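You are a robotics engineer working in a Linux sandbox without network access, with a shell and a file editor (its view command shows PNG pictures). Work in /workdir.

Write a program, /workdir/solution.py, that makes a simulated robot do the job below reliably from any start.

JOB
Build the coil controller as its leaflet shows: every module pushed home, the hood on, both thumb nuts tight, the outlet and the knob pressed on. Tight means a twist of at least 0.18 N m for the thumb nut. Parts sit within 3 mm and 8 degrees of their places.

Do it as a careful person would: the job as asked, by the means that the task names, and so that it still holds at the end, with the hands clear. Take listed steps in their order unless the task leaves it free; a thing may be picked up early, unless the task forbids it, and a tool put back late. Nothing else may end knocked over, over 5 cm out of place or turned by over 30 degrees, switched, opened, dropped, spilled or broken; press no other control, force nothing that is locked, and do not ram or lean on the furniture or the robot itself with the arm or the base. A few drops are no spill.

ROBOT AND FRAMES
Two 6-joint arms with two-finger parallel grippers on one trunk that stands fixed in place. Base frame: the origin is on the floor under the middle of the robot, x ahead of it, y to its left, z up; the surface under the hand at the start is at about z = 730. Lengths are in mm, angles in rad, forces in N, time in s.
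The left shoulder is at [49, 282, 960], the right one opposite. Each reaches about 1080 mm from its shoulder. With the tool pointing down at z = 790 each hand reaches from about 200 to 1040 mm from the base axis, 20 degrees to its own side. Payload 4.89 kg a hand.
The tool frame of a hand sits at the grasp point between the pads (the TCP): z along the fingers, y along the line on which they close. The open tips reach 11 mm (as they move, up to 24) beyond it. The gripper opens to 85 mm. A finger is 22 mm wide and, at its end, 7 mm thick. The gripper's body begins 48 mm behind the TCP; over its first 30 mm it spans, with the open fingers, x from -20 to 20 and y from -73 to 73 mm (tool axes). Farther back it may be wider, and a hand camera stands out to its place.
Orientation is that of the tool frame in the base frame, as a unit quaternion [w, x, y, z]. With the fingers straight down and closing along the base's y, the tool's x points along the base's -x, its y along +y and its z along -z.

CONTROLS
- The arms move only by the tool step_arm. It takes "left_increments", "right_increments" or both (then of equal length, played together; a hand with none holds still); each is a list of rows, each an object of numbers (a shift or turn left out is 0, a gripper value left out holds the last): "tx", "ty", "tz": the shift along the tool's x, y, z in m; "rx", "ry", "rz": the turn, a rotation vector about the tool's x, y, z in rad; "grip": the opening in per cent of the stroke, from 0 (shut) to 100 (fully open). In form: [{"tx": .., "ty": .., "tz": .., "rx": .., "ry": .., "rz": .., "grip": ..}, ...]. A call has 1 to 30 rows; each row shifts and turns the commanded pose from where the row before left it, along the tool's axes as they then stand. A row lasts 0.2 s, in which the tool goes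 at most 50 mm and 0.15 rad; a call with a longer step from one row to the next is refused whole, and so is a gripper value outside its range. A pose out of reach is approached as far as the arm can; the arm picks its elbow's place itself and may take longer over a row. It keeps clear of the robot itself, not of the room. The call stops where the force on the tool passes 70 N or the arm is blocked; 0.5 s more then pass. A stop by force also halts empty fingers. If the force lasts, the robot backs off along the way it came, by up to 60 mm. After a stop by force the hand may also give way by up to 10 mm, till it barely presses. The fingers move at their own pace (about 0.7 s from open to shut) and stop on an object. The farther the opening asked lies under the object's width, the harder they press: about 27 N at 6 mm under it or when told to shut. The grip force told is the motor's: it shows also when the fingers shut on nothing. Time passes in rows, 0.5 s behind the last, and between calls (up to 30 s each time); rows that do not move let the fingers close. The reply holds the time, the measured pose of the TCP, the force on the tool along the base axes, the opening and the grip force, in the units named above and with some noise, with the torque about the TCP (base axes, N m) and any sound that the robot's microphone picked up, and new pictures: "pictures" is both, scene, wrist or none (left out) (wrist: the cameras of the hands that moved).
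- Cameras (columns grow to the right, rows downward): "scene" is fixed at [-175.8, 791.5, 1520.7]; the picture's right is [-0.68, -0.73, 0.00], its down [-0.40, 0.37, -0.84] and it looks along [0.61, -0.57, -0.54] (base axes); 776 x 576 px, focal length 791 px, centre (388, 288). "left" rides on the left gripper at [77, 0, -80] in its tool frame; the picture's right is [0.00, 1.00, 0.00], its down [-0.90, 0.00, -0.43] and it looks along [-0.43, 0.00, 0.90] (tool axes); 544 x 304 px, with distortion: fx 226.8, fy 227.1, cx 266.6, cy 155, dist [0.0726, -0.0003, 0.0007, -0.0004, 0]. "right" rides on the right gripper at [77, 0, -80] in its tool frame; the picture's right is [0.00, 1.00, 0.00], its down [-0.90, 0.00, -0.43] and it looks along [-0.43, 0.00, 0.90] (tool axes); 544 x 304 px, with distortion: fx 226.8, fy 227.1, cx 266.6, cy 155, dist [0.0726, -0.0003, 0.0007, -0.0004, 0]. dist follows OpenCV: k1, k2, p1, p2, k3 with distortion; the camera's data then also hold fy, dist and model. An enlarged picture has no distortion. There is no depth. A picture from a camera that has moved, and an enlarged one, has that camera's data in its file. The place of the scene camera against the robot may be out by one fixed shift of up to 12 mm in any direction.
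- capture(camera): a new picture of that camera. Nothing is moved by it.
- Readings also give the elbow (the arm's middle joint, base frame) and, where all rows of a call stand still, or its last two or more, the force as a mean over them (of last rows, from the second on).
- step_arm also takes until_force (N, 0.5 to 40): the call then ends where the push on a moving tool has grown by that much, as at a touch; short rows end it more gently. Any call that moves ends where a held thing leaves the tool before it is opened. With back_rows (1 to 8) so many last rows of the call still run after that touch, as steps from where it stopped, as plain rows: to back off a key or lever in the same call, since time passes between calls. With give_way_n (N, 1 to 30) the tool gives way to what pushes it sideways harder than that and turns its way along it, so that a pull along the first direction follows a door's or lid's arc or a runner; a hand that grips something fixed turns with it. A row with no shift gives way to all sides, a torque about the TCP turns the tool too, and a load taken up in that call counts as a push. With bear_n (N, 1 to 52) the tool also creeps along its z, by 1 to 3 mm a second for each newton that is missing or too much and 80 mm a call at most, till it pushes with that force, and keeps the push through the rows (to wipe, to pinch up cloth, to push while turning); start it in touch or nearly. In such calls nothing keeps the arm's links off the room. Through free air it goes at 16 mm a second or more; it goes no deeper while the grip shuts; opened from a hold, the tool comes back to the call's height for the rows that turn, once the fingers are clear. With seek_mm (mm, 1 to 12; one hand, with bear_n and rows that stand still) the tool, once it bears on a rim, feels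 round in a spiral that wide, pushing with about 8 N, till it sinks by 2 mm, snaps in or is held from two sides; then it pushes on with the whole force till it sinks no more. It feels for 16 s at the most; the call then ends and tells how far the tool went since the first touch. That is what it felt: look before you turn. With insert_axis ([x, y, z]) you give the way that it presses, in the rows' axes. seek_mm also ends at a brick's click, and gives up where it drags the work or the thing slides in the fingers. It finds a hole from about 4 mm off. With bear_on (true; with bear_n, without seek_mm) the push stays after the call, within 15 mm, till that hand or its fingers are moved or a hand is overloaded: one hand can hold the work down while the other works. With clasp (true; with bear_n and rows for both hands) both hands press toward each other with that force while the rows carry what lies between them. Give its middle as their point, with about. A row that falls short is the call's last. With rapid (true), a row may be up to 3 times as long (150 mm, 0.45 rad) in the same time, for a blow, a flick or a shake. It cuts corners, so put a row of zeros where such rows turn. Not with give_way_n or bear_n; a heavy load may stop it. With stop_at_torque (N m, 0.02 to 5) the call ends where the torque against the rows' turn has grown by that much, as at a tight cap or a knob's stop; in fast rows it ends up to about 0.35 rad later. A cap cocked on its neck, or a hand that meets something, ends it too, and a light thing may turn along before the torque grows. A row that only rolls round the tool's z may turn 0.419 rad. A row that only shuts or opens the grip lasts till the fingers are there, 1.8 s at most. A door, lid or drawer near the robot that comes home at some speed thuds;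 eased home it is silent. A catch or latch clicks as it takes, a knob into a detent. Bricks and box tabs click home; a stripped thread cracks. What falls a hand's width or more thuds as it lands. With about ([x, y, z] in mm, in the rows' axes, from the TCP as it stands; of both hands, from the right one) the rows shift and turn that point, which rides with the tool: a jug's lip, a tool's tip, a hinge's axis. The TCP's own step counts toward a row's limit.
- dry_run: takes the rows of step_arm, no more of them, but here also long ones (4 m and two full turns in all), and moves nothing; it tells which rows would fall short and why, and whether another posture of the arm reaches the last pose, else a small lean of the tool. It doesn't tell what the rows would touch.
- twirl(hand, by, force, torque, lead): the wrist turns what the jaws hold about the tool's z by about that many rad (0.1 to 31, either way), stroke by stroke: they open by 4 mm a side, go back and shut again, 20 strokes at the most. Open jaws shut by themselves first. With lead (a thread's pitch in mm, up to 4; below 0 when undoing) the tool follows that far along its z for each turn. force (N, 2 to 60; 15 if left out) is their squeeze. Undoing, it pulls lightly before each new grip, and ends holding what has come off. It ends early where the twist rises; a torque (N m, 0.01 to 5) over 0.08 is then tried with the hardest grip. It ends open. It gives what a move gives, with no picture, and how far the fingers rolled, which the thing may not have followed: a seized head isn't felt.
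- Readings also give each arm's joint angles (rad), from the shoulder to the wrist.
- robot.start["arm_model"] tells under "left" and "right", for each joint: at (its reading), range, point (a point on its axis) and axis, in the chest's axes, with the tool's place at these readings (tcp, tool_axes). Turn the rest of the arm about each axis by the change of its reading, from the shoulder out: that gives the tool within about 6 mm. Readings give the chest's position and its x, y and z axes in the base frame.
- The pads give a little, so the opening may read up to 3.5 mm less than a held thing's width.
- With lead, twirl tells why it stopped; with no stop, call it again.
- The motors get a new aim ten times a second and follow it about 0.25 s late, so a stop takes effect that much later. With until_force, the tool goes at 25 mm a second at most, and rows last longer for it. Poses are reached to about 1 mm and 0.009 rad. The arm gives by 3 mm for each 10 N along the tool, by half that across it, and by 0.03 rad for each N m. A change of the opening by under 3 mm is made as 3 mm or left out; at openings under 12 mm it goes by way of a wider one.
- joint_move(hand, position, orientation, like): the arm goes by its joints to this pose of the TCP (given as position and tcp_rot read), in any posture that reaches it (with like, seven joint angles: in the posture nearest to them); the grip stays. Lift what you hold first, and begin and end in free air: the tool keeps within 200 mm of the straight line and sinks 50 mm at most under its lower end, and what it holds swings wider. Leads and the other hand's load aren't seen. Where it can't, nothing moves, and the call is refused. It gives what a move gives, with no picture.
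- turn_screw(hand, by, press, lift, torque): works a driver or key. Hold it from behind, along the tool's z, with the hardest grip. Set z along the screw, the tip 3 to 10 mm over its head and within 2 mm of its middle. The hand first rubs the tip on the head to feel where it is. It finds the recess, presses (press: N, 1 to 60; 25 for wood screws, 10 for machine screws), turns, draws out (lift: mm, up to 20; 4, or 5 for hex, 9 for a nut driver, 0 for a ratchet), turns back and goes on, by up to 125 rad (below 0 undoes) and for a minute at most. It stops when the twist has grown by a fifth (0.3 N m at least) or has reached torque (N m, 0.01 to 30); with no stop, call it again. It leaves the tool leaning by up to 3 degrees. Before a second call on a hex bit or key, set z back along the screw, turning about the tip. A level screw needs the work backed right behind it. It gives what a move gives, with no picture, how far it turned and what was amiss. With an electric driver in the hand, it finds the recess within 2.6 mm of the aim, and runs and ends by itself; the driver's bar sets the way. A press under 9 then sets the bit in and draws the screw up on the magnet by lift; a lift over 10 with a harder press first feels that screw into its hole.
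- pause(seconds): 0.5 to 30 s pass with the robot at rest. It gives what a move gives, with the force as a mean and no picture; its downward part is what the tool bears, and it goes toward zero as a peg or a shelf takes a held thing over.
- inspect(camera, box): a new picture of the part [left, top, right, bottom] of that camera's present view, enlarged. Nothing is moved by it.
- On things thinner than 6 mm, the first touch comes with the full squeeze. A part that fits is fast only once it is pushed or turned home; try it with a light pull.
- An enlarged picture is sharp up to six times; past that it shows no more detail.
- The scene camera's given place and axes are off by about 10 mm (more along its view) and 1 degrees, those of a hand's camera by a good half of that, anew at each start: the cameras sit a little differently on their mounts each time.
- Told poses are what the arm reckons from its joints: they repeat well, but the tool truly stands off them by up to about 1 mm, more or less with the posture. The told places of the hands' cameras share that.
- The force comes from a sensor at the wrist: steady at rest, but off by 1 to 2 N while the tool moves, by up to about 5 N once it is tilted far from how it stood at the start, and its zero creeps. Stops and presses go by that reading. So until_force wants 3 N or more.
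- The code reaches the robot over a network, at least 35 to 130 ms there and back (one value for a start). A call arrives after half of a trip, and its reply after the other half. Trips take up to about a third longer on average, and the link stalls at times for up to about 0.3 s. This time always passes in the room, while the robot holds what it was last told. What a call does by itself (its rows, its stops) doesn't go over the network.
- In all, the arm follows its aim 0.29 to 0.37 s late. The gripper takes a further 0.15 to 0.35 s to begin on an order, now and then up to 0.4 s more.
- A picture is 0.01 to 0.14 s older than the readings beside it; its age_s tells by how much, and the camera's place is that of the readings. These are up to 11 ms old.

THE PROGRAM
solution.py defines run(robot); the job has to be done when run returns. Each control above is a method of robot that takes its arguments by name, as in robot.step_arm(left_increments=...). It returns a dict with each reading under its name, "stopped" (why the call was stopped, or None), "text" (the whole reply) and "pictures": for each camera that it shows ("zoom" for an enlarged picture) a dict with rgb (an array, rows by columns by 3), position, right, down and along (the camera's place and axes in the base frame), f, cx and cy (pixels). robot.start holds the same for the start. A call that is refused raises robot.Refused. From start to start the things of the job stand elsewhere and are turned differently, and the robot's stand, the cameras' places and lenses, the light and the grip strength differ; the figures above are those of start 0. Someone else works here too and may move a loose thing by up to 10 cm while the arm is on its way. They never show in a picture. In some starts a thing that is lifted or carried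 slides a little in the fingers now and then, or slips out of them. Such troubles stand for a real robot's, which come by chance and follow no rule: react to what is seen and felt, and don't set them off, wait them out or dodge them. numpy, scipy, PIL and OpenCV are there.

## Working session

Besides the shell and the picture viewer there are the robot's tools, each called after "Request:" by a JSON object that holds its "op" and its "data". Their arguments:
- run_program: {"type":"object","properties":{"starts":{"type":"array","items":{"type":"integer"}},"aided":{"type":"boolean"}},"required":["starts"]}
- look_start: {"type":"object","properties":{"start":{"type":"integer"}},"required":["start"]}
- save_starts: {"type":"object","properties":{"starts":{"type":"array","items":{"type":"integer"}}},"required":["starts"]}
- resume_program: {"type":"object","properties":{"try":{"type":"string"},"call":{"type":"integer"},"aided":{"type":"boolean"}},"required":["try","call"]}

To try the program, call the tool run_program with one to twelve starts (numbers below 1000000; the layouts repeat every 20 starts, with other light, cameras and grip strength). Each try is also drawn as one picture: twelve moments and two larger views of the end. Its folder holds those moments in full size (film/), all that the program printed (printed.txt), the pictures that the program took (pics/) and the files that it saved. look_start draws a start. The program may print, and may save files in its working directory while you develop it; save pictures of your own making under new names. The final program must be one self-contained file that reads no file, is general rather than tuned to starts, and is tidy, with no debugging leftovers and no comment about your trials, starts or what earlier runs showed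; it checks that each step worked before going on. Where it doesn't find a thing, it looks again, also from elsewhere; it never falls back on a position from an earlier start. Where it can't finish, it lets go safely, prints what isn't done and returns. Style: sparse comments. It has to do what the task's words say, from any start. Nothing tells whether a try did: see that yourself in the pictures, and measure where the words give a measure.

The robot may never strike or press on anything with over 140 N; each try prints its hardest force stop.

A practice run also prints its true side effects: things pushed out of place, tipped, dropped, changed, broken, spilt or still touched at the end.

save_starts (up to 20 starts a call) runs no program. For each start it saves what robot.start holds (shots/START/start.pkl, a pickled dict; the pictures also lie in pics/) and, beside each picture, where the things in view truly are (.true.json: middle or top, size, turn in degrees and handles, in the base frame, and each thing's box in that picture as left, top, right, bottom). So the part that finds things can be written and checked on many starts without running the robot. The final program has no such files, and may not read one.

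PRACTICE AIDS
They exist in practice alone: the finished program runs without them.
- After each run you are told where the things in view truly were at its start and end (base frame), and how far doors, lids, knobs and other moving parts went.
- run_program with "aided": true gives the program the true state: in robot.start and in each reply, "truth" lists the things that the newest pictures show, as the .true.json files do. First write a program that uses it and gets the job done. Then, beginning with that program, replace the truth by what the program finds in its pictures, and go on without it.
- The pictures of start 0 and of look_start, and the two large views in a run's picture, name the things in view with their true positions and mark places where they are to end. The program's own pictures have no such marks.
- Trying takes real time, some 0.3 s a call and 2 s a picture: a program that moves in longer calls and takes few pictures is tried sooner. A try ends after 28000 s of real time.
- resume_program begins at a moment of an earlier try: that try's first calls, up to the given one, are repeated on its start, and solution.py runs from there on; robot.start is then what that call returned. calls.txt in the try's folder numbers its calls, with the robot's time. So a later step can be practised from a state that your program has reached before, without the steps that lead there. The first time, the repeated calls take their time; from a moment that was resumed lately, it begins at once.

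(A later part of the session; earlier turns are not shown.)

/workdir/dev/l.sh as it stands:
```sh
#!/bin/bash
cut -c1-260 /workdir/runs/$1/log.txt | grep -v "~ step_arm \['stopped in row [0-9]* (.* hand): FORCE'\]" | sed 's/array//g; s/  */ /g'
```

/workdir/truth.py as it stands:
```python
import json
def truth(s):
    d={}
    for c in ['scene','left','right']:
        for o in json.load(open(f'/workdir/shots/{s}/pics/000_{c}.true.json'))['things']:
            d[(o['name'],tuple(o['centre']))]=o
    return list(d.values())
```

```bash
cd /workdir && bash dev/l.sh 016_start43 | cut -c1-230 | awk 'NR>=58 && NR<=63 || NR>=134 && NR<=175'; ls runs/016_start43 | head -120 | tr '\n' ' '; cat dev/k.py
```

```text
[189 t416] sight heat sink [ 0.29 0.12 2.43 -0. 0. 0.01] [0.77 0.93]
[192 t423] taken over 26.0 16 [0.45 0.04 0.25 0.01 0. 0. ] [0.3, 0.3, 1.8]
[198 t436] ~ step_arm ['heard: thud', 'stopped in row 15 (right hand): the held thing left the tool; the commanded pose is now the measured one']
[198 t436] TROUBLE the heat sink slipped out of the right hand
[205 t451] examine heat sink [675.17 72.95 778.6 0.04 1.49 0.05] [0.72 0.27] 1.0 0.96
[207 t459] sightings heat sink [([697., 74., 770.]), ([642., -1., 756.]), ([622., 48., 768.])]
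[423 t1106] sightings heat sink [([626., 19., 768.]), ([648., 18., 768.]), ([712., -1., 755.]), ([710., 20., 756.])]
[427 t1116] examine heat sink [640.79 24.68 778.39 2.13 -0.05 -2.26] [0.87 0.54] 0.96 0.97
[431 t1128] examine heat sink [646.13 25.9 756.21 0.06 1.43 0.07] [0.56 0.58] 1.0 0.94
[435 t1140] examine heat sink [674.61 1.99 765.76 -0.04 1.77 -0.04] [0.79 0.38] 1.0 0.92
[439 t1152] examine heat sink [678.24 3.31 755.49 -0.11 1.52 -0.1 ] [0.68 0.25] 1.0 0.94
[442 t1163] sightings heat sink [([694., 70., 769.]), ([622., 48., 768.]), ([653., -1., 754.])]
[446 t1174] examine heat sink [676.84 74.02 764.52 0.06 1.51 0.07] [0.68 0.4 ] 1.0 0.59
[451 t1189] examine heat sink [639.96 26.87 766.16 -2.12 -0.08 2.23] [0.49 0.31] 0.92 0.96
[455 t1201] examine heat sink [677.99 3.92 762.86 -0.06 -3.04 0.21] [0.2 0.7] 1.0 0.5
[457 t1208] sightings heat sink [([561., -76., 754.]), ([609., 0., 747.])]
[461 t1219] examine heat sink [563.33 -95.4 745.1 -1.24 1.17 1.31] [0.86 0.2 ] 0.99 0.76
[465 t1232] examine heat sink [638.35 21.73 792.67 -2.22 -0.03 2.21] [0.88 0.16] 0.96 0.99
[467 t1240] sightings heat sink [([776., -33., 756.]), ([780., -58., 754.])]
[472 t1250] examine heat sink [760.09 -58.42 746.22 -0.12 1.6 0.02] [0.6 0.05] 1.0 0.97
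[477 t1263] examine heat sink [756.6 -59.74 746.04 -0.03 1.52 0.1 ] [0.83 0.42] 1.0 0.97
[480 t1273] sightings heat sink []
[482 t1281] sightings heat sink []
[484 t1288] sightings heat sink []
[486 t1293] sightings heat sink [([812., 190., 747.]), ([653., 137., 766.]), ([644., 163., 770.]), ([624., 140., 768.])]
[490 t1304] examine heat sink [796.15 191.73 745.14 0.07 1.51 -0.1 ] [0.92 0.8 ] 1.0 0.97
[490 t1304] grasp heat sink left pass 4.06 [-13.61 0. 7. 0. 1.57 -0. ] 35.0
[493 t1311] pick heat sink 0.51 0.57 1.0
[495 t1316] took 26.0 [ 0.08 0.14 -0.82 0.01 -0. 0.01]
[502 t1326] sight heat sink [ 1.02 -0.64 -0.84 -0.01 0.06 -0.01] [0.63 0.84]
[505 t1333] taken over 26.0 8 [ 0.43 -0.04 -0.72 0.01 0. 0. ] [2.1, 1.0, 1.6]
[515 t1355] anchor [0.63 0.43 0. 0. 0. 0. ] [([-0.08, 0.33, 0.14]), ([ 0.06, -0.1 , 0.33])] [0.85 0.74] 0.85
[515 t1355] sight heat sink [ 0.04 -0.34 -0.16 0. 0.01 0.01] [0.9 0.77]
[519 t1358] anchor [-0.43 -0.32 0. 0. -0. -0. ] [([-0.05, 0.11, 0.1 ]), ([ 0.29, -0.01, 0.56])] [0.78 0.75] 0.76
[519 t1358] sight heat sink [-0.2 -0.07 0.15 -0. -0.01 0. ] [0.9 0.78]
[524 t1366] contact [ 0.19 -0.2 -6.39 0. -0. -0.01]
[525 t1369] bear 14 1.09 [-1.8 -1.9 13.8]
[526 t1372] ~ step_arm ['heard: snap']
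[526 t1372] bear 26 -0.1 [-6.7 -5.1 25.9]
[531 t1376] anchor [ 0.09 0.05 0. 0. -0. -0. ] [([-0.04, -0. , -0. ]), ([ 0.46, -0.01, 0.48])] [0.84 0.71] 0.79
[531 t1376] home heat sink [-0. 0.16 0. 0. -0. 0.01] [0.92 0.81]
[531 t1376] FITTED heat sink
[533 t1379] grasp power module left fit 0.02 [ 0. 0. 38.5 0. 3.14 -0. ] 37.0
[537 t1388] pick power module 0.58 0.9 1.0
[539 t1393] took 28.0 [ 0.03 -0.35 -0.13 0. -0. -0.01]
[546 t1405] anchor [-0.36 -0.07 0. 0. 0. 0. ] [([-0.14, -0.08, -0.01]), ([0.09, 0.15, 0.37])] [0.81 0.83] 0.85
[546 t1405] sight power module [ 0.05 0.06 -0.9 0.01 -0.01 0.02] [0.69 0.65]
[550 t1409] anchor [ 0.03 0.06 0. -0. 0. 0. ] [([-0.06, -0.02, 0.06]), ([-0.03, 0.39, 0.45])] [0.77 0.81] 0.84
calls.txt film film.png k0058_examine_hood.jpg k0062_examine_relay.jpg k0067_examine_fuse.jpg k0072_examine_control_card.jpg k0077_examine_capacitor.jpg k0083_examine_probe_module.jpg k0087_examine_thumb_nut.jpg k0091_examine_thumb_nut.jpg k0096_examine_power_module.jpg k0100_examine_heat_sink.jpg k0104_examine_knob.jpg k0109_examine_outlet.jpg k0114_pick_relay.jpg k0124_sight_relay.jpg k0128_sight_relay.jpg k0137_home_relay.jpg k0143_pick_heat_sink.jpg k0157_examine_heat_sink.jpg k0160_pick_heat_sink.jpg k0176_examine_heat_sink.jpg k0180_pick_heat_sink.jpg k0189_sight_heat_sink.jpg k0205_examine_heat_sink.jpg k0211_examine_heat_sink.jpg k0216_examine_heat_sink.jpg k0220_examine_heat_sink.jpg k0226_examine_heat_sink.jpg k0229_pick_heat_sink.jpg k0235_examine_heat_sink.jpg k0242_examine_heat_sink.jpg k0246_examine_heat_sink.jpg k0251_examine_heat_sink.jpg k0257_examine_heat_sink.jpg k0261_examine_heat_sink.jpg k0265_examine_heat_sink.jpg k0272_examine_heat_sink.jpg k0277_examine_heat_sink.jpg k0282_examine_heat_sink.jpg k0285_pick_heat_sink.jpg k0292_examine_heat_sink.jpg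 k0298_examine_heat_sink.jpg k0302_examine_heat_sink.jpg k0308_examine_heat_sink.jpg k0312_examine_heat_sink.jpg k0317_examine_heat_sink.jpg k0324_examine_heat_sink.jpg k0328_examine_heat_sink.jpg k0332_examine_heat_sink.jpg k0338_examine_heat_sink.jpg k0345_examine_heat_sink.jpg k0353_examine_heat_sink.jpg k0359_examine_heat_sink.jpg k0366_examine_heat_sink.jpg k0370_examine_heat_sink.jpg k0378_examine_heat_sink.jpg k0382_examine_heat_sink.jpg k0386_examine_heat_sink.jpg k0392_examine_heat_sink.jpg k0396_examine_heat_sink.jpg k0399_pick_heat_sink.jpg k0409_examine_heat_sink.jpg k0416_examine_heat_sink.jpg k0421_examine_heat_sink.jpg k0427_examine_heat_sink.jpg k0431_examine_heat_sink.jpg k0435_examine_heat_sink.jpg k0439_examine_heat_sink.jpg k0446_examine_heat_sink.jpg k0451_examine_heat_sink.jpg k0455_examine_heat_sink.jpg k0461_examine_heat_sink.jpg k0465_examine_heat_sink.jpg k0472_examine_heat_sink.jpg k0477_examine_heat_sink.jpg k0490_examine_heat_sink.jpg k0493_pick_heat_sink.jpg k0502_sight_heat_sink.jpg k0515_sight_heat_sink.jpg k0519_sight_heat_sink.jpg k0531_home_heat_sink.jpg k0537_pick_power_module.jpg k0546_sight_power_module.jpg k0550_sight_power_module.jpg k0562_home_power_module.jpg k0568_pick_fuse.jpg k0584_examine_fuse.jpg k0588_pick_fuse.jpg k0597_sight_fuse.jpg k0609_sight_fuse.jpg k0613_sight_fuse.jpg k0624_home_fuse.jpg k0630_pick_probe_module.jpg k0639_sight_probe_module.jpg k0652_sight_probe_module.jpg k0656_sight_probe_module.jpg k0665_home_probe_module.jpg k0671_pick_control_card.jpg k0680_sight_control_card.jpg k0684_sight_control_card.jpg k0694_home_control_card.jpg k0700_pick_capacitor.jpg k0716_examine_capacitor.jpg k0720_pick_capacitor.jpg k0729_sight_capacitor.jpg k0742_sight_capacitor.jpg k0746_sight_capacitor.jpg k0757_home_capacitor.jpg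 k0762_pick_hood.jpg k0771_sight_hood.jpg k0775_sight_hood.jpg k0785_home_hood.jpg k0791_pick_thumb_nut.jpg k0801_examine_thumb_nut.jpg k0804_pick_thumb_nut.jpg k0820_examine_thumb_nut.jpg k0824_pick_thumb_nut.jpg k0840_examine_thumb_nut.jpg import sys,glob,cv2,numpy as np
ims=[]
for a in sys.argv[1:]:
    r,k=a.split(':')
    for c in k.split(','):
        for f in sorted(glob.glob(f'/workdir/runs/{r}/k{int(c):04d}*')):
            im=cv2.imread(f); W=np.zeros((304,1088,3),np.uint8); W[:,:im.shape[1]]=im[:,:1088]
            cv2.putText(W,f.split('runs/')[1],(3,12),0,.42,(0,0,255)); ims.append(W)
cv2.imwrite('/tmp/a.png',np.vstack(ims))
```

```bash
cd /workdir && python3 dev/k.py 016_start43:226,282,359,396,490
```

```text
(no output)
```

View /tmp/a.png

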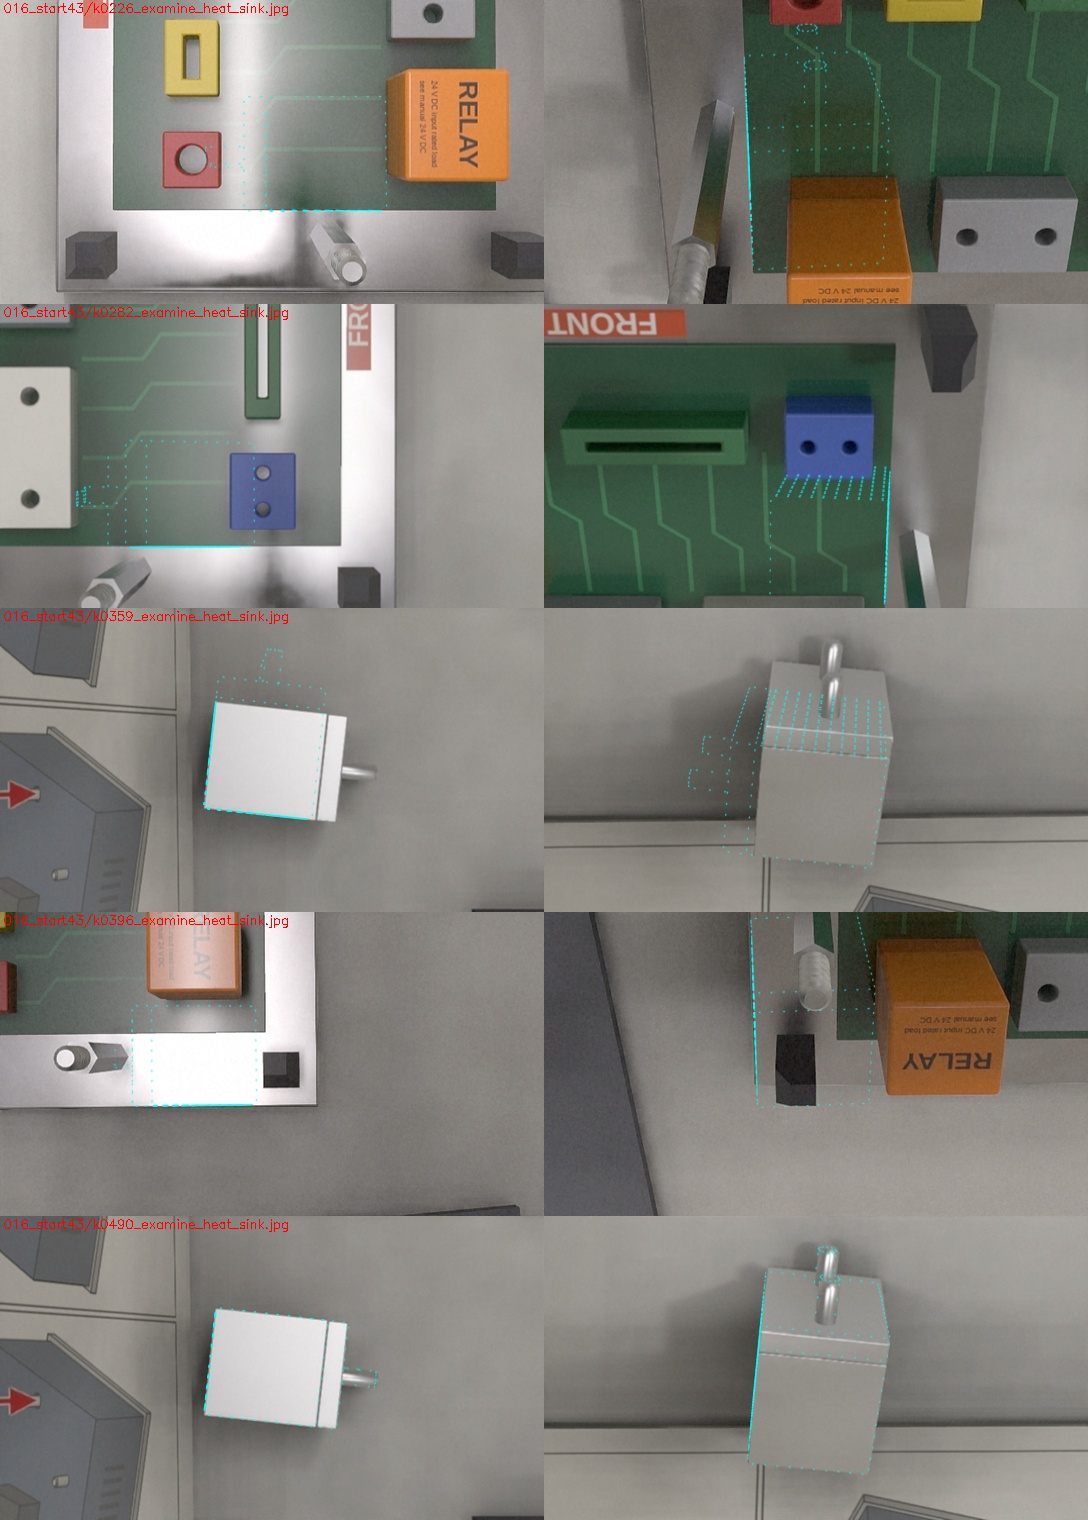

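```bash
cd /workdir && cat src/a_geom.py src/b_vision.py; cat dev/lib.py
```

```text
import copy
import functools
import itertools

import cv2
import numpy as np
from scipy.optimize import least_squares
from scipy.spatial.transform import Rotation

X, Y, Z = np.eye(3)
TABLE = 730.0


# ---------------------------------------------------------------- poses

def vec(*v):
    return np.array(v, float)


def norm(v):
    return float(np.linalg.norm(v))


def unit(v):
    return v / np.linalg.norm(v, axis=-1, keepdims=True)


def rot(v):
    return cv2.Rodrigues(np.array(v, float))[0]


def rotvec(R):
    return Rotation.from_matrix(R).as_rotvec()


def pose(p=(0, 0, 0), R=np.eye(3)):
    T = np.eye(4)
    T[:3, :3], T[:3, 3] = R, p
    return T


def shift(x=0.0, y=0.0, z=0.0):
    return pose((x, y, z))


def turn(v):
    return pose(R=rot(v))


def inv(T):
    return pose(-T[:3, :3].T @ T[:3, 3], T[:3, :3].T)


def apply(T, points):
    return np.asarray(points) @ T[:3, :3].T + T[:3, 3]


def twist(T):
    return np.r_[T[:3, 3], rotvec(T[:3, :3])]


def untwist(d):
    return pose(d[:3], rot(d[3:]))


def between(A, B, t):
    R = A[:3, :3] @ rot(t * rotvec(A[:3, :3].T @ B[:3, :3]))
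    return pose(A[:3, 3] + t * (B[:3, 3] - A[:3, 3]), R)


def heading(v):
    return float(np.arctan2(v[1], v[0]))


def angle(a, b):
    return float(np.arccos(np.clip(unit(a) @ unit(b), -1, 1)))


def wrap(a):
    return (a + np.pi) % (2 * np.pi) - np.pi


def circle(step, full=2 * np.pi):
    return np.linspace(0, full, int(np.ceil(full / step)), endpoint=False)


def grid(*axes):
    return np.stack(np.meshgrid(*axes), -1).reshape(-1, len(axes)).astype(float)


def frame(z, y):
    """Axes with this z, and a y as near as can be to the given one."""
    z = unit(z)
    x = unit(np.cross(y, z))
    return np.c_[x, np.cross(z, x), z]


# ---------------------------------------------------------------- shapes

class Shape:
    """Boxes and upright cylinders, with points along the edges that a camera can see."""

    def __init__(self, step=2.0):
        self.step = step
        self.boxes, self.cylinders, self.sides = [], [], []
        self.points, self.tangents, self.tags = np.zeros((0, 3)), np.zeros((0, 3)), np.zeros(0, int)

    def add(self, points, tangents, tag):
        self.points = np.r_[self.points, points]
        self.tangents = np.r_[self.tangents, np.broadcast_to(tangents, points.shape)]
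        self.tags = np.r_[self.tags, np.full(len(points), tag)]
        return self

    def line(self, a, b, tag=0):
        a, b = vec(*a), vec(*b)
        n = max(1, int(norm(b - a) / self.step))
        trim = min(0.4, 1.2 / norm(b - a))
        t = np.linspace(trim, 1 - trim, n) if n > 1 else vec(0.5)
        return self.add(a + t[:, None] * (b - a), unit(b - a), tag)

    def rect(self, x, y, w, d, z, tag=0):
        c = [(x + i * w / 2, y + j * d / 2, z) for i, j in ((-1, -1), (1, -1), (1, 1), (-1, 1))]
        for k in range(4):
            self.line(c[k - 1], c[k], tag)
        return self

    def ring(self, x, y, r, z, tag=0):
        a = np.linspace(0, 2 * np.pi, max(12, int(2 * np.pi * r / self.step)), endpoint=False)
        c, s = np.cos(a), np.sin(a)
        return self.add(np.c_[x + r * c, y + r * s, z + 0 * a], np.c_[-s, c, 0 * a], tag)

    def box(self, x, y, w, d, z0, z1, tag=0, edges=True):
        self.boxes.append((vec(x, y, (z0 + z1) / 2), vec(w, d, z1 - z0) / 2))
        if edges:
            self.rect(x, y, w, d, z0, tag).rect(x, y, w, d, z1, tag)
            for i, j in itertools.product((-w / 2, w / 2), (-d / 2, d / 2)):
                self.line((x + i, y + j, z0), (x + i, y + j, z1), tag)
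        return self

    def cylinder(self, x, y, r, z0, z1, tag=0, edges=True, rims=(True, True)):
        self.cylinders.append((vec(x, y, (z0 + z1) / 2), r, (z1 - z0) / 2))
        if edges:
            self.sides.append((x, y, r, np.linspace(z0 + 1.2, z1 - 1.2, max(2, int((z1 - z0) / self.step))), tag))
            for z in itertools.compress((z0, z1), rims):
                self.ring(x, y, r, z, tag)
        return self

    def joined(self, other, at, edges):
        """A new shape: this one, and the other shifted to that place."""
        s = Shape()
        for part, (x, y, z) in ((self, (0, 0, 0)), (other, at)):
            s.boxes += [(c + (x, y, z), h) for c, h in part.boxes]
            s.cylinders += [(c + (x, y, z), r, h) for c, r, h in part.cylinders]
            if edges or part is self:
                s.sides += [(a + x, b + y, r, zs + z, tag) for a, b, r, zs, tag in part.sides]
                s.add(part.points + (x, y, z), part.tangents, 0)
        return s

    def around(self, place, radius):
        """The same solids with only the edges near this place."""
        s, near = copy.copy(self), np.linalg.norm(self.points - place, axis=1) < radius
        s.points, s.tangents, s.tags = self.points[near], self.tangents[near], self.tags[near]
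        s.sides = [side for side in self.sides if norm(vec(*side[:2], side[3][0]) - place) < radius]
        return s

    def hides(self, points, eye, margin=-0.08):
        """Which of the points have a solid between them and the eye."""
        ray = eye - points
        ray = np.where(np.abs(ray) < 1e-9, 1e-9, ray)
        hidden = np.zeros(len(points), bool)
        for c, h in self.boxes:
            a, b = (c - h - margin - points) / ray, (c + h + margin - points) / ray
            near, far = np.minimum(a, b).max(1), np.maximum(a, b).min(1)
            hidden |= (near < far) & (far > 0) & (near < 1)
        for c, r, h in self.cylinders:
            q = points - c
            aa = (ray[:, :2] ** 2).sum(1)
            mid = -(q[:, :2] * ray[:, :2]).sum(1) / aa
            square = mid ** 2 - ((q[:, :2] ** 2).sum(1) - (r + margin) ** 2) / aa
            root = np.sqrt(np.maximum(square, 0))
            a, b = (-h - margin - q[:, 2]) / ray[:, 2], (h + margin - q[:, 2]) / ray[:, 2]
            near, far = np.maximum(mid - root, np.minimum(a, b)), np.minimum(mid + root, np.maximum(a, b))
            hidden |= (square > 0) & (near < far) & (far > 0) & (near < 1)
        return hidden

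    def edges(self, eye):
        points, tangents, tags = [self.points], [self.tangents], [self.tags]
        for x, y, r, zs, tag in self.sides:
            d = eye[:2] - (x, y)
            if norm(d) > 1.5 * r:
                for a in heading(d) + vec(-1, 1) * np.arccos(r / norm(d)):
                    points.append(np.c_[x + r * np.cos(a) + 0 * zs, y + r * np.sin(a) + 0 * zs, zs])
                    tangents.append(np.tile(Z, (len(zs), 1)))
                    tags.append(np.full(len(zs), tag))
        points, tangents, tags = (np.concatenate(v) for v in (points, tangents, tags))
        seen = ~self.hides(points, eye)
        return points[seen], tangents[seen], tags[seen]

    def distance(self, points):
        d = np.full(len(points), 1e6)
        for c, h in self.boxes:
            q = np.abs(points - c) - h
            d = np.minimum(d, np.linalg.norm(np.maximum(q, 0), axis=1) + np.minimum(q.max(1), 0))
        for c, r, h in self.cylinders:
            q = np.c_[np.linalg.norm((points - c)[:, :2], axis=1) - r, np.abs(points[:, 2] - c[2]) - h]
            d = np.minimum(d, np.linalg.norm(np.maximum(q, 0), axis=1) + np.minimum(q.max(1), 0))
        return d

    def skin(self, step):
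        """Points all over the surface."""
        def spread(h):
            return np.linspace(-h, h, int(np.ceil(2 * h / step)) + 1)
        out = []
        for c, h in self.boxes:
            g = grid(*map(spread, h))
            out.append(c + g[np.isclose(np.abs(g), h).any(1)])
        for c, r, h in self.cylinders:
            for radius in np.linspace(r, 0, int(np.ceil(r / step)) + 1):
                a = np.linspace(0, 2 * np.pi, max(8, int(2 * np.pi * radius / step)), endpoint=False)
                for z in spread(h) if radius == r else (-h, h):
                    out.append(c + np.c_[radius * np.cos(a), radius * np.sin(a), z + 0 * a])
        return np.concatenate(out)

    def surface(self):
        return self.skin(4.0)

    def corners(self):
        return self.skin(40.0)
# ---------------------------------------------------------------- pictures

MOUNT = pose((77, 0, -80.5), frame(vec(-0.4305, 0, 0.9026), vec(-0.9026, 0, -0.4305)))
BINS = 8
HUES = {'red': (357, 13, 0.45), 'orange': (22, 11, 0.45), 'yellow': (45, 12, 0.4), 'green': (135, 30, 0.3),
        'blue': (226, 22, 0.45), 'slate': (224, 25, 0.2)}


def tip(gap):
    """How far the finger tips reach beyond the TCP."""
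    return float(np.interp(gap, (0, 15, 28, 40, 55, 70, 85), (24.2, 24.2, 23.5, 22.3, 19.7, 16.1, 10.6)))


@functools.lru_cache(None)
def gripper(gap, shut=None):
    """The hand as solids; with shut, also the room that the fingers sweep to get there."""
    shut = gap if shut is None else shut
    g, t, s = gap / 2, tip(gap), Shape()
    for side in (-1, 1):
        for half, y0, y1, z0, z1 in ((11, shut / 2, g + 7, t - 38, tip(shut)), (11, g + 7, g + 13.5, t - 40, t - 6),
                                     (14, g - 2, g + 32, t - 56, t - 39), (20, 0, 55 + g / 2.4, -70, t - 56)):
            s.box(0, side * (y0 + y1) / 2, 2 * half, y1 - y0, z0, z1, edges=False)
    s.box(0, 0, 40, 148, -100, -62, edges=False).box(-44, 0, 28, 36, -130, -76, edges=False)
    return s.cylinder(0, 0, 42, -260, -86, edges=False).box(80, 0, 44, 44, -125, -76, edges=False)


def fingers(gap):
    """The part of the hand that its own camera sees."""
    g, t, s = gap / 2, tip(gap), Shape()
    for side in (-1, 1):
        for half, y0, y1, z0, z1 in ((11, g, g + 7, t - 38, t), (11, g + 7, g + 14, t - 40, t - 5),
                                     (15, g - 1, g + 33, t - 70, t - 38)):
            s.box(0, side * (y0 + y1) / 2, 2 * half, y1 - y0, z0, z1, edges=False)
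    return s


class View:
    """An undistorted picture from a hand's camera."""

    def __init__(self, rgb, focal, centre, tool, hand, gap):
        self.rgb, self.focal, self.centre, self.tool, self.hand = rgb, focal, centre, tool, hand
        self.size = vec(rgb.shape[1], rgb.shape[0])
        self.fingers, self.blockers = fingers(gap), []
        self.smooth = cv2.GaussianBlur(rgb.astype(np.float32), (0, 0), 0.9)
        gx, gy = (cv2.Sobel(self.smooth, -1, *d, scale=1 / 8) for d in ((1, 0), (0, 1)))
        self.tensor = np.dstack([(gx * gx).sum(2), (gx * gy).sum(2), (gy * gy).sum(2)])
        self.grain = max(0.5, float(np.sqrt(np.percentile(self.tensor[..., 0] + self.tensor[..., 2], 35))))
        self.maps, self.free = {}, True

    @property
    def placed(self):
        return shift(*self.hand.bias) @ self.tool

    @property
    def camera(self):
        return self.placed @ self.hand.mount

    @property
    def eye(self):
        return self.camera[:3, 3]

    def project(self, points, camera=None):
        q = apply(inv(self.camera if camera is None else camera), points)
        return q[..., :2] / np.maximum(q[..., 2:], 1e-3) * self.focal + self.centre

    def at_height(self, uv, z):
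        q = (np.asarray(uv, float) - self.centre) / self.focal
        ray = np.concatenate([q, np.ones_like(q[..., :1])], -1) @ self.camera[:3, :3].T
        return self.eye + ray * (z - self.eye[2]) / np.minimum(ray[..., 2:], -1e-3)

    def scale(self, point):
        """Pixels to a millimetre at this point."""
        return self.focal / max(apply(inv(self.camera), point)[2], 1.0)

    def shows(self, points, others=(), border=4):
        uv = self.project(points)
        seen = (uv > border).all(1) & (uv < self.size - 1 - border).all(1)
        for shape, T in ((self.fingers, self.placed), *self.blockers, *others):
            if seen.any():
                back = inv(T)
                seen[seen] = ~shape.hides(apply(back, points[seen]), apply(back, self.eye), 0.0)
        return seen

    def outline(self, shape, T, others=()):
        """The edge points of a shape in view: where on the shape, where in the picture, normals and tags."""
        points, tangents, tags = shape.edges(apply(inv(T), self.eye))
        world = apply(T, points)
        uv = self.project(world)
        along = self.project(apply(T, points + 0.1 * tangents)) - uv
        seen = self.shows(world, others) & (np.linalg.norm(along, axis=1) > 0.025 * self.scale(T[:3, 3]))
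        along = unit(along[seen])
        return points[seen], uv[seen], np.c_[-along[:, 1], along[:, 0]], tags[seen]

    def sure(self, strength):
        """From 0 to 1: how surely a gradient is an edge and not grain."""
        return strength ** 2 / (strength ** 2 + (1.2 + 1.6 * self.grain) ** 2)

    def edge_near(self, uv, normals, reach):
        """Distance along each normal to the best edge within reach, and how sure that edge is."""
        steps = np.arange(-np.ceil(reach) - 1, np.ceil(reach) + 2)
        nx, ny = normals[:, :1], normals[:, 1:]
        J = 0
        for k in (-2, 0, 2):
            x, y = uv[:, :1] + steps * nx + k * ny, uv[:, 1:] + steps * ny - k * nx
            J = J + cv2.remap(self.tensor, x.astype(np.float32), y.astype(np.float32), cv2.INTER_LINEAR) / 3
        across = np.maximum(J[..., 0] * nx ** 2 + 2 * J[..., 1] * nx * ny + J[..., 2] * ny ** 2, 0)
        g = np.sqrt(across)
        clean = np.maximum(g - np.sqrt(np.maximum(J[..., 0] + J[..., 2] - across, 0)), 0)[:, 1:-1]
        clean *= (g[:, 1:-1] >= g[:, 2:]) & (g[:, 1:-1] > g[:, :-2])
        worth = self.sure(clean) * (1 + 0.25 * np.log1p(clean)) * np.exp(-0.5 * (steps[1:-1] / (0.8 * reach)) ** 2)
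        i, k = np.arange(len(uv)), np.argmax(worth, 1)
        a, b, c = g[i, k], g[i, k + 1], g[i, k + 2]
        return steps[k + 1] + np.clip(0.5 * (a - c) / np.minimum(a - 2 * b + c, -1e-6), -1, 1), self.sure(clean[i, k])

    def edge_maps(self, slack):
        """For each edge direction: how near every pixel is to such an edge."""
        if slack not in self.maps:
            J, maps = self.tensor, []
            x, y = np.meshgrid(*(np.arange(n, dtype=np.float32) for n in self.size.astype(int)))
            for a in np.arange(BINS) * np.pi / BINS:
                c, s = np.float32(np.cos(a)), np.float32(np.sin(a))
                across = np.maximum(J[..., 0] * c * c + 2 * J[..., 1] * c * s + J[..., 2] * s * s, 0)
                g = np.sqrt(across)
                clean = np.maximum(g - np.sqrt(np.maximum(J[..., 0] + J[..., 2] - across, 0)), 0)
                clean *= self.free
                for k in (-1, 1):
                    clean *= g >= cv2.remap(g, x + k * c, y + k * s, cv2.INTER_LINEAR)
                wide = cv2.dilate(self.sure(clean).astype(np.float32),
                                  cv2.getStructuringElement(cv2.MORPH_ELLIPSE, (2 * slack + 1,) * 2))
                wide = cv2.GaussianBlur(wide, (0, 0), 0.3 + 0.5 * slack)
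                maps.append((wide - 0.5 * cv2.blur(wide, (12 * slack + 1,) * 2))[::slack, ::slack].copy())
            self.maps[slack] = np.array(maps)
        return self.maps[slack]

    def votes(self, uv, normals, reach, slack):
        """The edge support of these points for every shift of them within reach, in steps of slack pixels."""
        rx, ry = (int(np.ceil(min(reach, n / 2) / slack)) for n in self.size)
        if (slack, rx, ry) not in self.maps:
            self.maps[slack, rx, ry] = [np.pad(m, ((ry, ry + 1), (rx, rx + 1))) for m in self.edge_maps(slack)]
        maps = self.maps[slack, rx, ry]
        bins = np.round(np.arctan2(normals[:, 1], normals[:, 0]) / np.pi * BINS).astype(int) % BINS
        total = np.zeros((2 * ry + 1, 2 * rx + 1), np.float32)
        for (x, y), k in zip(np.round(uv / slack).astype(int).tolist(), bins.tolist()):
            total += maps[k][y:y + 2 * ry + 1, x:x + 2 * rx + 1]
        return total / max(len(uv), 1)

    def agreement(self, points, tangents, slack):
        """The edge support of rows of points."""
        uv = self.project(points)
        along = self.project(points + tangents) - uv
        bins = np.round(np.arctan2(along[..., 0], -along[..., 1]) / np.pi * BINS).astype(int) % BINS
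        x, y = np.moveaxis(np.clip(uv, 0, self.size - 1).astype(int) // slack, -1, 0)
        return (self.edge_maps(slack)[bins, y, x] * ((uv > 0) & (uv < self.size)).all(-1)).mean(-1)

    def cover(self, others):
        """Leaves the fingers and these things out of all searches."""
        us, vs = (np.arange(0, n, 4) + 1.5 for n in self.size)
        free = self.shows(self.at_height(grid(us, vs), TABLE + 1), others, -9).reshape(len(vs), len(us))
        self.free = cv2.resize(cv2.erode(free.astype(np.uint8), None), self.rgb.shape[1::-1], interpolation=0) > 0
        self.forget()

    def forget(self):
        self.maps = {}

    def hsv(self):
        return cv2.cvtColor(self.smooth * self.hand.balance / 255, cv2.COLOR_RGB2HSV)

    def coloured(self, hue):
        h, s, v = self.hsv.transpose(2, 0, 1)
        if hue is None:
            return (s < 0.3) | (s * v < 0.06)
        middle, width, least = HUES[hue]
        return (np.abs((h - middle + 180) % 360 - 180) < width) & (s > least) & (s * v > 0.1 * least)

    def pick(self, picture, points):
        x, y = np.round(self.project(points)).astype(int).T
        return picture[np.clip(y, 0, picture.shape[0] - 1), np.clip(x, 0, picture.shape[1] - 1)]

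    def blobs(self, hue, area, z):
        """Places at that height with at least so many square millimetres of this hue, the largest first."""
        _, _, stats, middles = cv2.connectedComponentsWithStats((self.coloured(hue) & self.free).astype(np.uint8))
        places = [self.at_height(middles[k], z) for k in 1 + np.argsort(-stats[1:, 4])[:12]]
        return [p for p, n in zip(places, -np.sort(-stats[1:, 4])) if n > area * self.scale(p) ** 2]


# ---------------------------------------------------------------- fitting shapes to pictures

def snaps(shape, T, view, reach, slack=2, others=(), count=1):
    """Slides the shape level to where its edges fit best: so many poses, each with its score."""
    points, uv, normals, _ = view.outline(shape, T, others)
    if len(points) < 8:
        return [(0.0, T)]
    middle, some = apply(T, points.mean(0)), slice(None, None, 1 + len(points) // 160)
    total = view.votes(uv[some], normals[some], 8 * np.ceil(reach * view.scale(T[:3, 3]) / 8), slack)
    found, apart = [], int(15 * view.scale(middle) / slack) + 1
    for _ in range(count):
        y, x = np.unravel_index(np.argmax(total), total.shape)
        uv = view.project(middle) + slack * (vec(x, y) - (vec(*total.shape[::-1]) - 1) / 2)
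        found.append((float(total[y, x]), shift(*(view.at_height(uv, middle[2]) - middle)) @ T))
        total[max(0, y - apart):y + apart, max(0, x - apart):x + apart] = -1
    return found


def snap(shape, T, view, reach, slack=2, others=()):
    return snaps(shape, T, view, reach, slack, others)[0][1]


def best(scored, count=1):
    return sorted(scored, key=lambda item: -item[0])[:count]


def edge_rows(shape, T, view, reach, others=()):
    """For each edge point: its miss in pixels, how that changes with a twist of T, and a weight."""
    points, uv, normals, _ = view.outline(shape, T, others)
    if not len(points):
        return np.zeros(0), np.zeros((0, 6)), np.zeros(0), np.zeros(0)
    reach = max(2.0, reach * view.scale(T[:3, 3]))
    miss, weight = view.edge_near(uv, normals, reach)
    local = inv(view.camera) @ T
    q = apply(local, points)
    g = np.c_[normals, -(normals * q[:, :2]).sum(1) / q[:, 2]] * view.focal / q[:, 2:]
    g = g @ local[:3, :3]
    return miss, np.c_[g, np.cross(points, g)], weight, np.full(len(miss), max(0.8, reach / 3))


def robust_step(miss, J, weight, width, stiffness, pull):
    step = np.zeros(J.shape[1])
    for k in (2, 1, 1, 1, 1):
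        w = weight / (1 + ((miss - J @ step) / (k * width)) ** 2) ** 2 / (4 * width ** 2)
        step = np.linalg.solve(J.T @ (J * w[:, None]) + stiffness, J.T @ (w * miss) + stiffness @ pull)
    return step


def fit(shape, T, views, reaches=(2.5, 1.5, 1.0, 0.6, 0.4), loose=(5, 5, 5, 0.2, 0.2, 0.2), others=()):
    """Draws the shape's edges onto those in the pictures; loose is how far it may leave T, in its own axes."""
    prior, stiffness = T, np.diag(1 / np.array(loose, float) ** 2)
    for reach in reaches:
        rows = [np.concatenate(c) for c in zip(*(edge_rows(shape, T, v, reach, others) for v in views))]
        T = T @ untwist(robust_step(*rows, stiffness, twist(inv(T) @ prior)))
    return T


def support(shape, T, views, others=(), tag=None, slack=0.45):
    """The share of the shape's edge points in view that lie on an edge."""
    total, count = 0.0, 0
    for view in views:
        _, uv, normals, tags = view.outline(shape, T, others)
        if tag is not None:
            uv, normals = uv[tags == tag], normals[tags == tag]
        if len(uv):
            width = max(1.0, slack * view.scale(T[:3, 3]))
            miss, weight = view.edge_near(uv, normals, max(2.0, 1.5 * width))
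            total, count = total + (weight * np.exp(-0.5 * (miss / width) ** 2)).sum(), count + len(uv)
    return total / (count + 4)


def solve_mount(shape, T, views):
    """Sets the camera's mount to the one that best explains views from several sides, and gives the shape's pose."""
    def misses(x):
        mount, P = MOUNT @ untwist(x[:6]), T @ untwist(x[6:])
        rows = [root @ twist(inv(tool @ mount @ local) @ P) for tool, local, root in seen]
        return np.concatenate(rows + [x / (6, 6, 8, 0.012, 0.012, 0.012, 30, 30, 8, 0.003, 0.003, 0.1)])

    for reach, slack in ((32, 3), (8, 2)):
        seen = []
        for view in views:
            tries = best([x for a in np.linspace(-1, 1, 7) * reach / 400 for dz in (-reach / 4, 0, reach / 4)
                          for x in snaps(shape, T @ pose(dz * Z, rot(a * Z)), view, reach, slack)], 2)
            tries = [fit(shape, P, [view], (2.5, 2, 1.5, 1, 1, 0.6, 0.5), (10, 10, 10, 0.03, 0.03, 0.03))
                     for _, P in tries]
            score, P = best((support(shape, P, [view]), P) for P in tries)[0]
            if score > 0.62:
                miss, J, weight, width = edge_rows(shape, P, view, 0.5)
                w = weight / (1 + (miss / width) ** 2) ** 2
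                spread = np.linalg.inv(J.T @ (J * w[:, None]) + 1e-3 * np.eye(6))
                spread += np.diag(vec(0.2, 0.2, 0.2, 0.001, 0.001, 0.001) ** 2)
                seen.append((view.placed, inv(view.camera) @ P, np.linalg.cholesky(np.linalg.inv(spread)).T))
        x = least_squares(misses, np.zeros(12), loss='soft_l1', x_scale='jac').x
        views[0].hand.mount, T = MOUNT @ untwist(x[:6]), T @ untwist(x[6:])
    return T
import sys,glob,pickle,time,types
sys.path.insert(0,'/workdir/dev')
exec(compile(''.join(open(f).read()+'\n\n' for f in sorted(glob.glob('/workdir/src/*.py'))),'src','exec'))
from showlog import show
np.set_printoptions(suppress=True,precision=3,linewidth=170)
def H(n=''): return types.SimpleNamespace(mount=MOUNT.copy(),balance=np.ones(3,np.float32),name=n,bias=np.zeros(3))
def mkview(e,hand):
    p=e['pic']; R=frame(p['along'],p['down'])@MOUNT[:3,:3].T
    return View(p['rgb'],p['f'],vec(p['cx'],p['cy']),pose(e['p'],R),hand,e['gap'])
def overlay(view,*items,z=2,others=()):
    im=cv2.resize(view.rgb,None,fx=z,fy=z,interpolation=cv2.INTER_CUBIC)
    for shape,T in items:
        _,u,n,_=view.outline(shape,T,others)
        for (x,y),(a,b) in zip(u,n):
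            f=lambda x,y:(int(((x+.5)*z-.5)*16),int(((y+.5)*z-.5)*16))
            cv2.line(im,f(x-b*.7,y+a*.7),f(x+b*.7,y-a*.7),(0,255,255),1,cv2.LINE_AA,4)
    return im
def up(x,y,z,yaw): return pose((x,y,z),rot(np.radians(yaw)*Z))
def load(r): return pickle.load(open(glob.glob(f'/workdir/runs/{r}*/log.pkl')[0],'rb'))
def plane(view,T,xr,yr,s=3,grid=10,gamma=0.6):
    x,y=np.meshgrid(np.arange(*xr,1/s),np.arange(yr[1],yr[0],-1/s))
    u=view.project(apply(T,np.dstack([x,y,0*x]))).astype(np.float32)
    im=cv2.remap((255*(view.rgb/255.)**gamma).astype(np.uint8),u[...,0],u[...,1],cv2.INTER_CUBIC); o=im.copy()
    for v in range(-400,400,grid):
        a=int((v-xr[0])*s); b=int((yr[1]-v)*s)
        cv2.line(o,(a,0),(a,2000),(0,255,255),1); cv2.line(o,(0,b),(2000,b),(0,255,255),1)
    im=cv2.addWeighted(im,.8,o,.2,0)
    for v in range(-400,400,2*grid):
        cv2.putText(im,str(v),(int((v-xr[0])*s)-8,im.shape[0]-3),0,.35,(255,0,0)); cv2.putText(im,str(v),(0,int((yr[1]-v)*s)+3),0,.35,(255,0,0))
    return im

SETS={int(f.split('start')[1].split('/')[0]):f for f in glob.glob('/workdir/runs/00[89]_*/log.pkl')}
def dataset(s,cal=True):
    K=pickle.load(open(SETS[s],'rb'))[2]; hands={n:H(n) for n in('left','right')}; out={}; C=None; bias={'left':0,'right':0}
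    if cal:
        D=pickle.load(open('/tmp/cal.pkl','rb'))[s]; C=D['left'][1].copy(); C[2,3]=730
        for n in hands: hands[n].mount,T,hands[n].balance=D[n]; hands[n].bias=C[:3,3]-T[:3,3]
    for tag,n,rgb,f,c,tool,gap in K:
        out.setdefault((tag,n) if isinstance(tag,str) else tag,[]).append(View(rgb,f,c,tool,hands[n],gap))
    return out,C
sys.path.insert(0,'/workdir')
from truth import truth
KINDS={k.name:k for k,_,_ in PLAN}; KINDS.update({'plug-in fuse':KINDS['fuse'],'thumb nut':NUT,'coil outlet':OUTLET,'heat knob':KNOB,'controller hood':HOOD})
def boxcentre(kind,T): return apply(T,(0,0,(kind.height-kind.below)/2))
def ground(p,fixed):
    P=np.concatenate([apply(T,s.surface) for s,T in fixed]); P=P[np.linalg.norm((P-p)[:,:2],axis=1)<4]
    return vec(p[0],p[1],max([TABLE,*P[:,2]]))
note=lambda *a:None
keep=lambda *a:None
def _stream(f):
    f=open(f,'rb')
    while True:
        try: yield pickle.load(f)
        except EOFError: return
def kept(run,calls=None,word=''):
    out=[]
    for n,tag,T,vs in _stream(f'/workdir/runs/{run}/keep.pkl'):
        if calls and n not in calls or word not in tag: continue
        V=[]
        for name,png,f,c,placed,mount,bal,gap,hT in vs:
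            h=H(name); h.mount,h.balance=mount,bal; h.T,h.gap=hT,gap
            V.append(View(cv2.imdecode(png,1),f,c,placed,h,gap))
        if len(V)==2 and V[0].hand.name!=V[1].hand.name:
            for a,b in((0,1),(1,0)): V[a].blockers=[(gripper(round(V[b].hand.gap)),V[b].hand.T)]
        out.append((n,tag,T,V))
    return out
```

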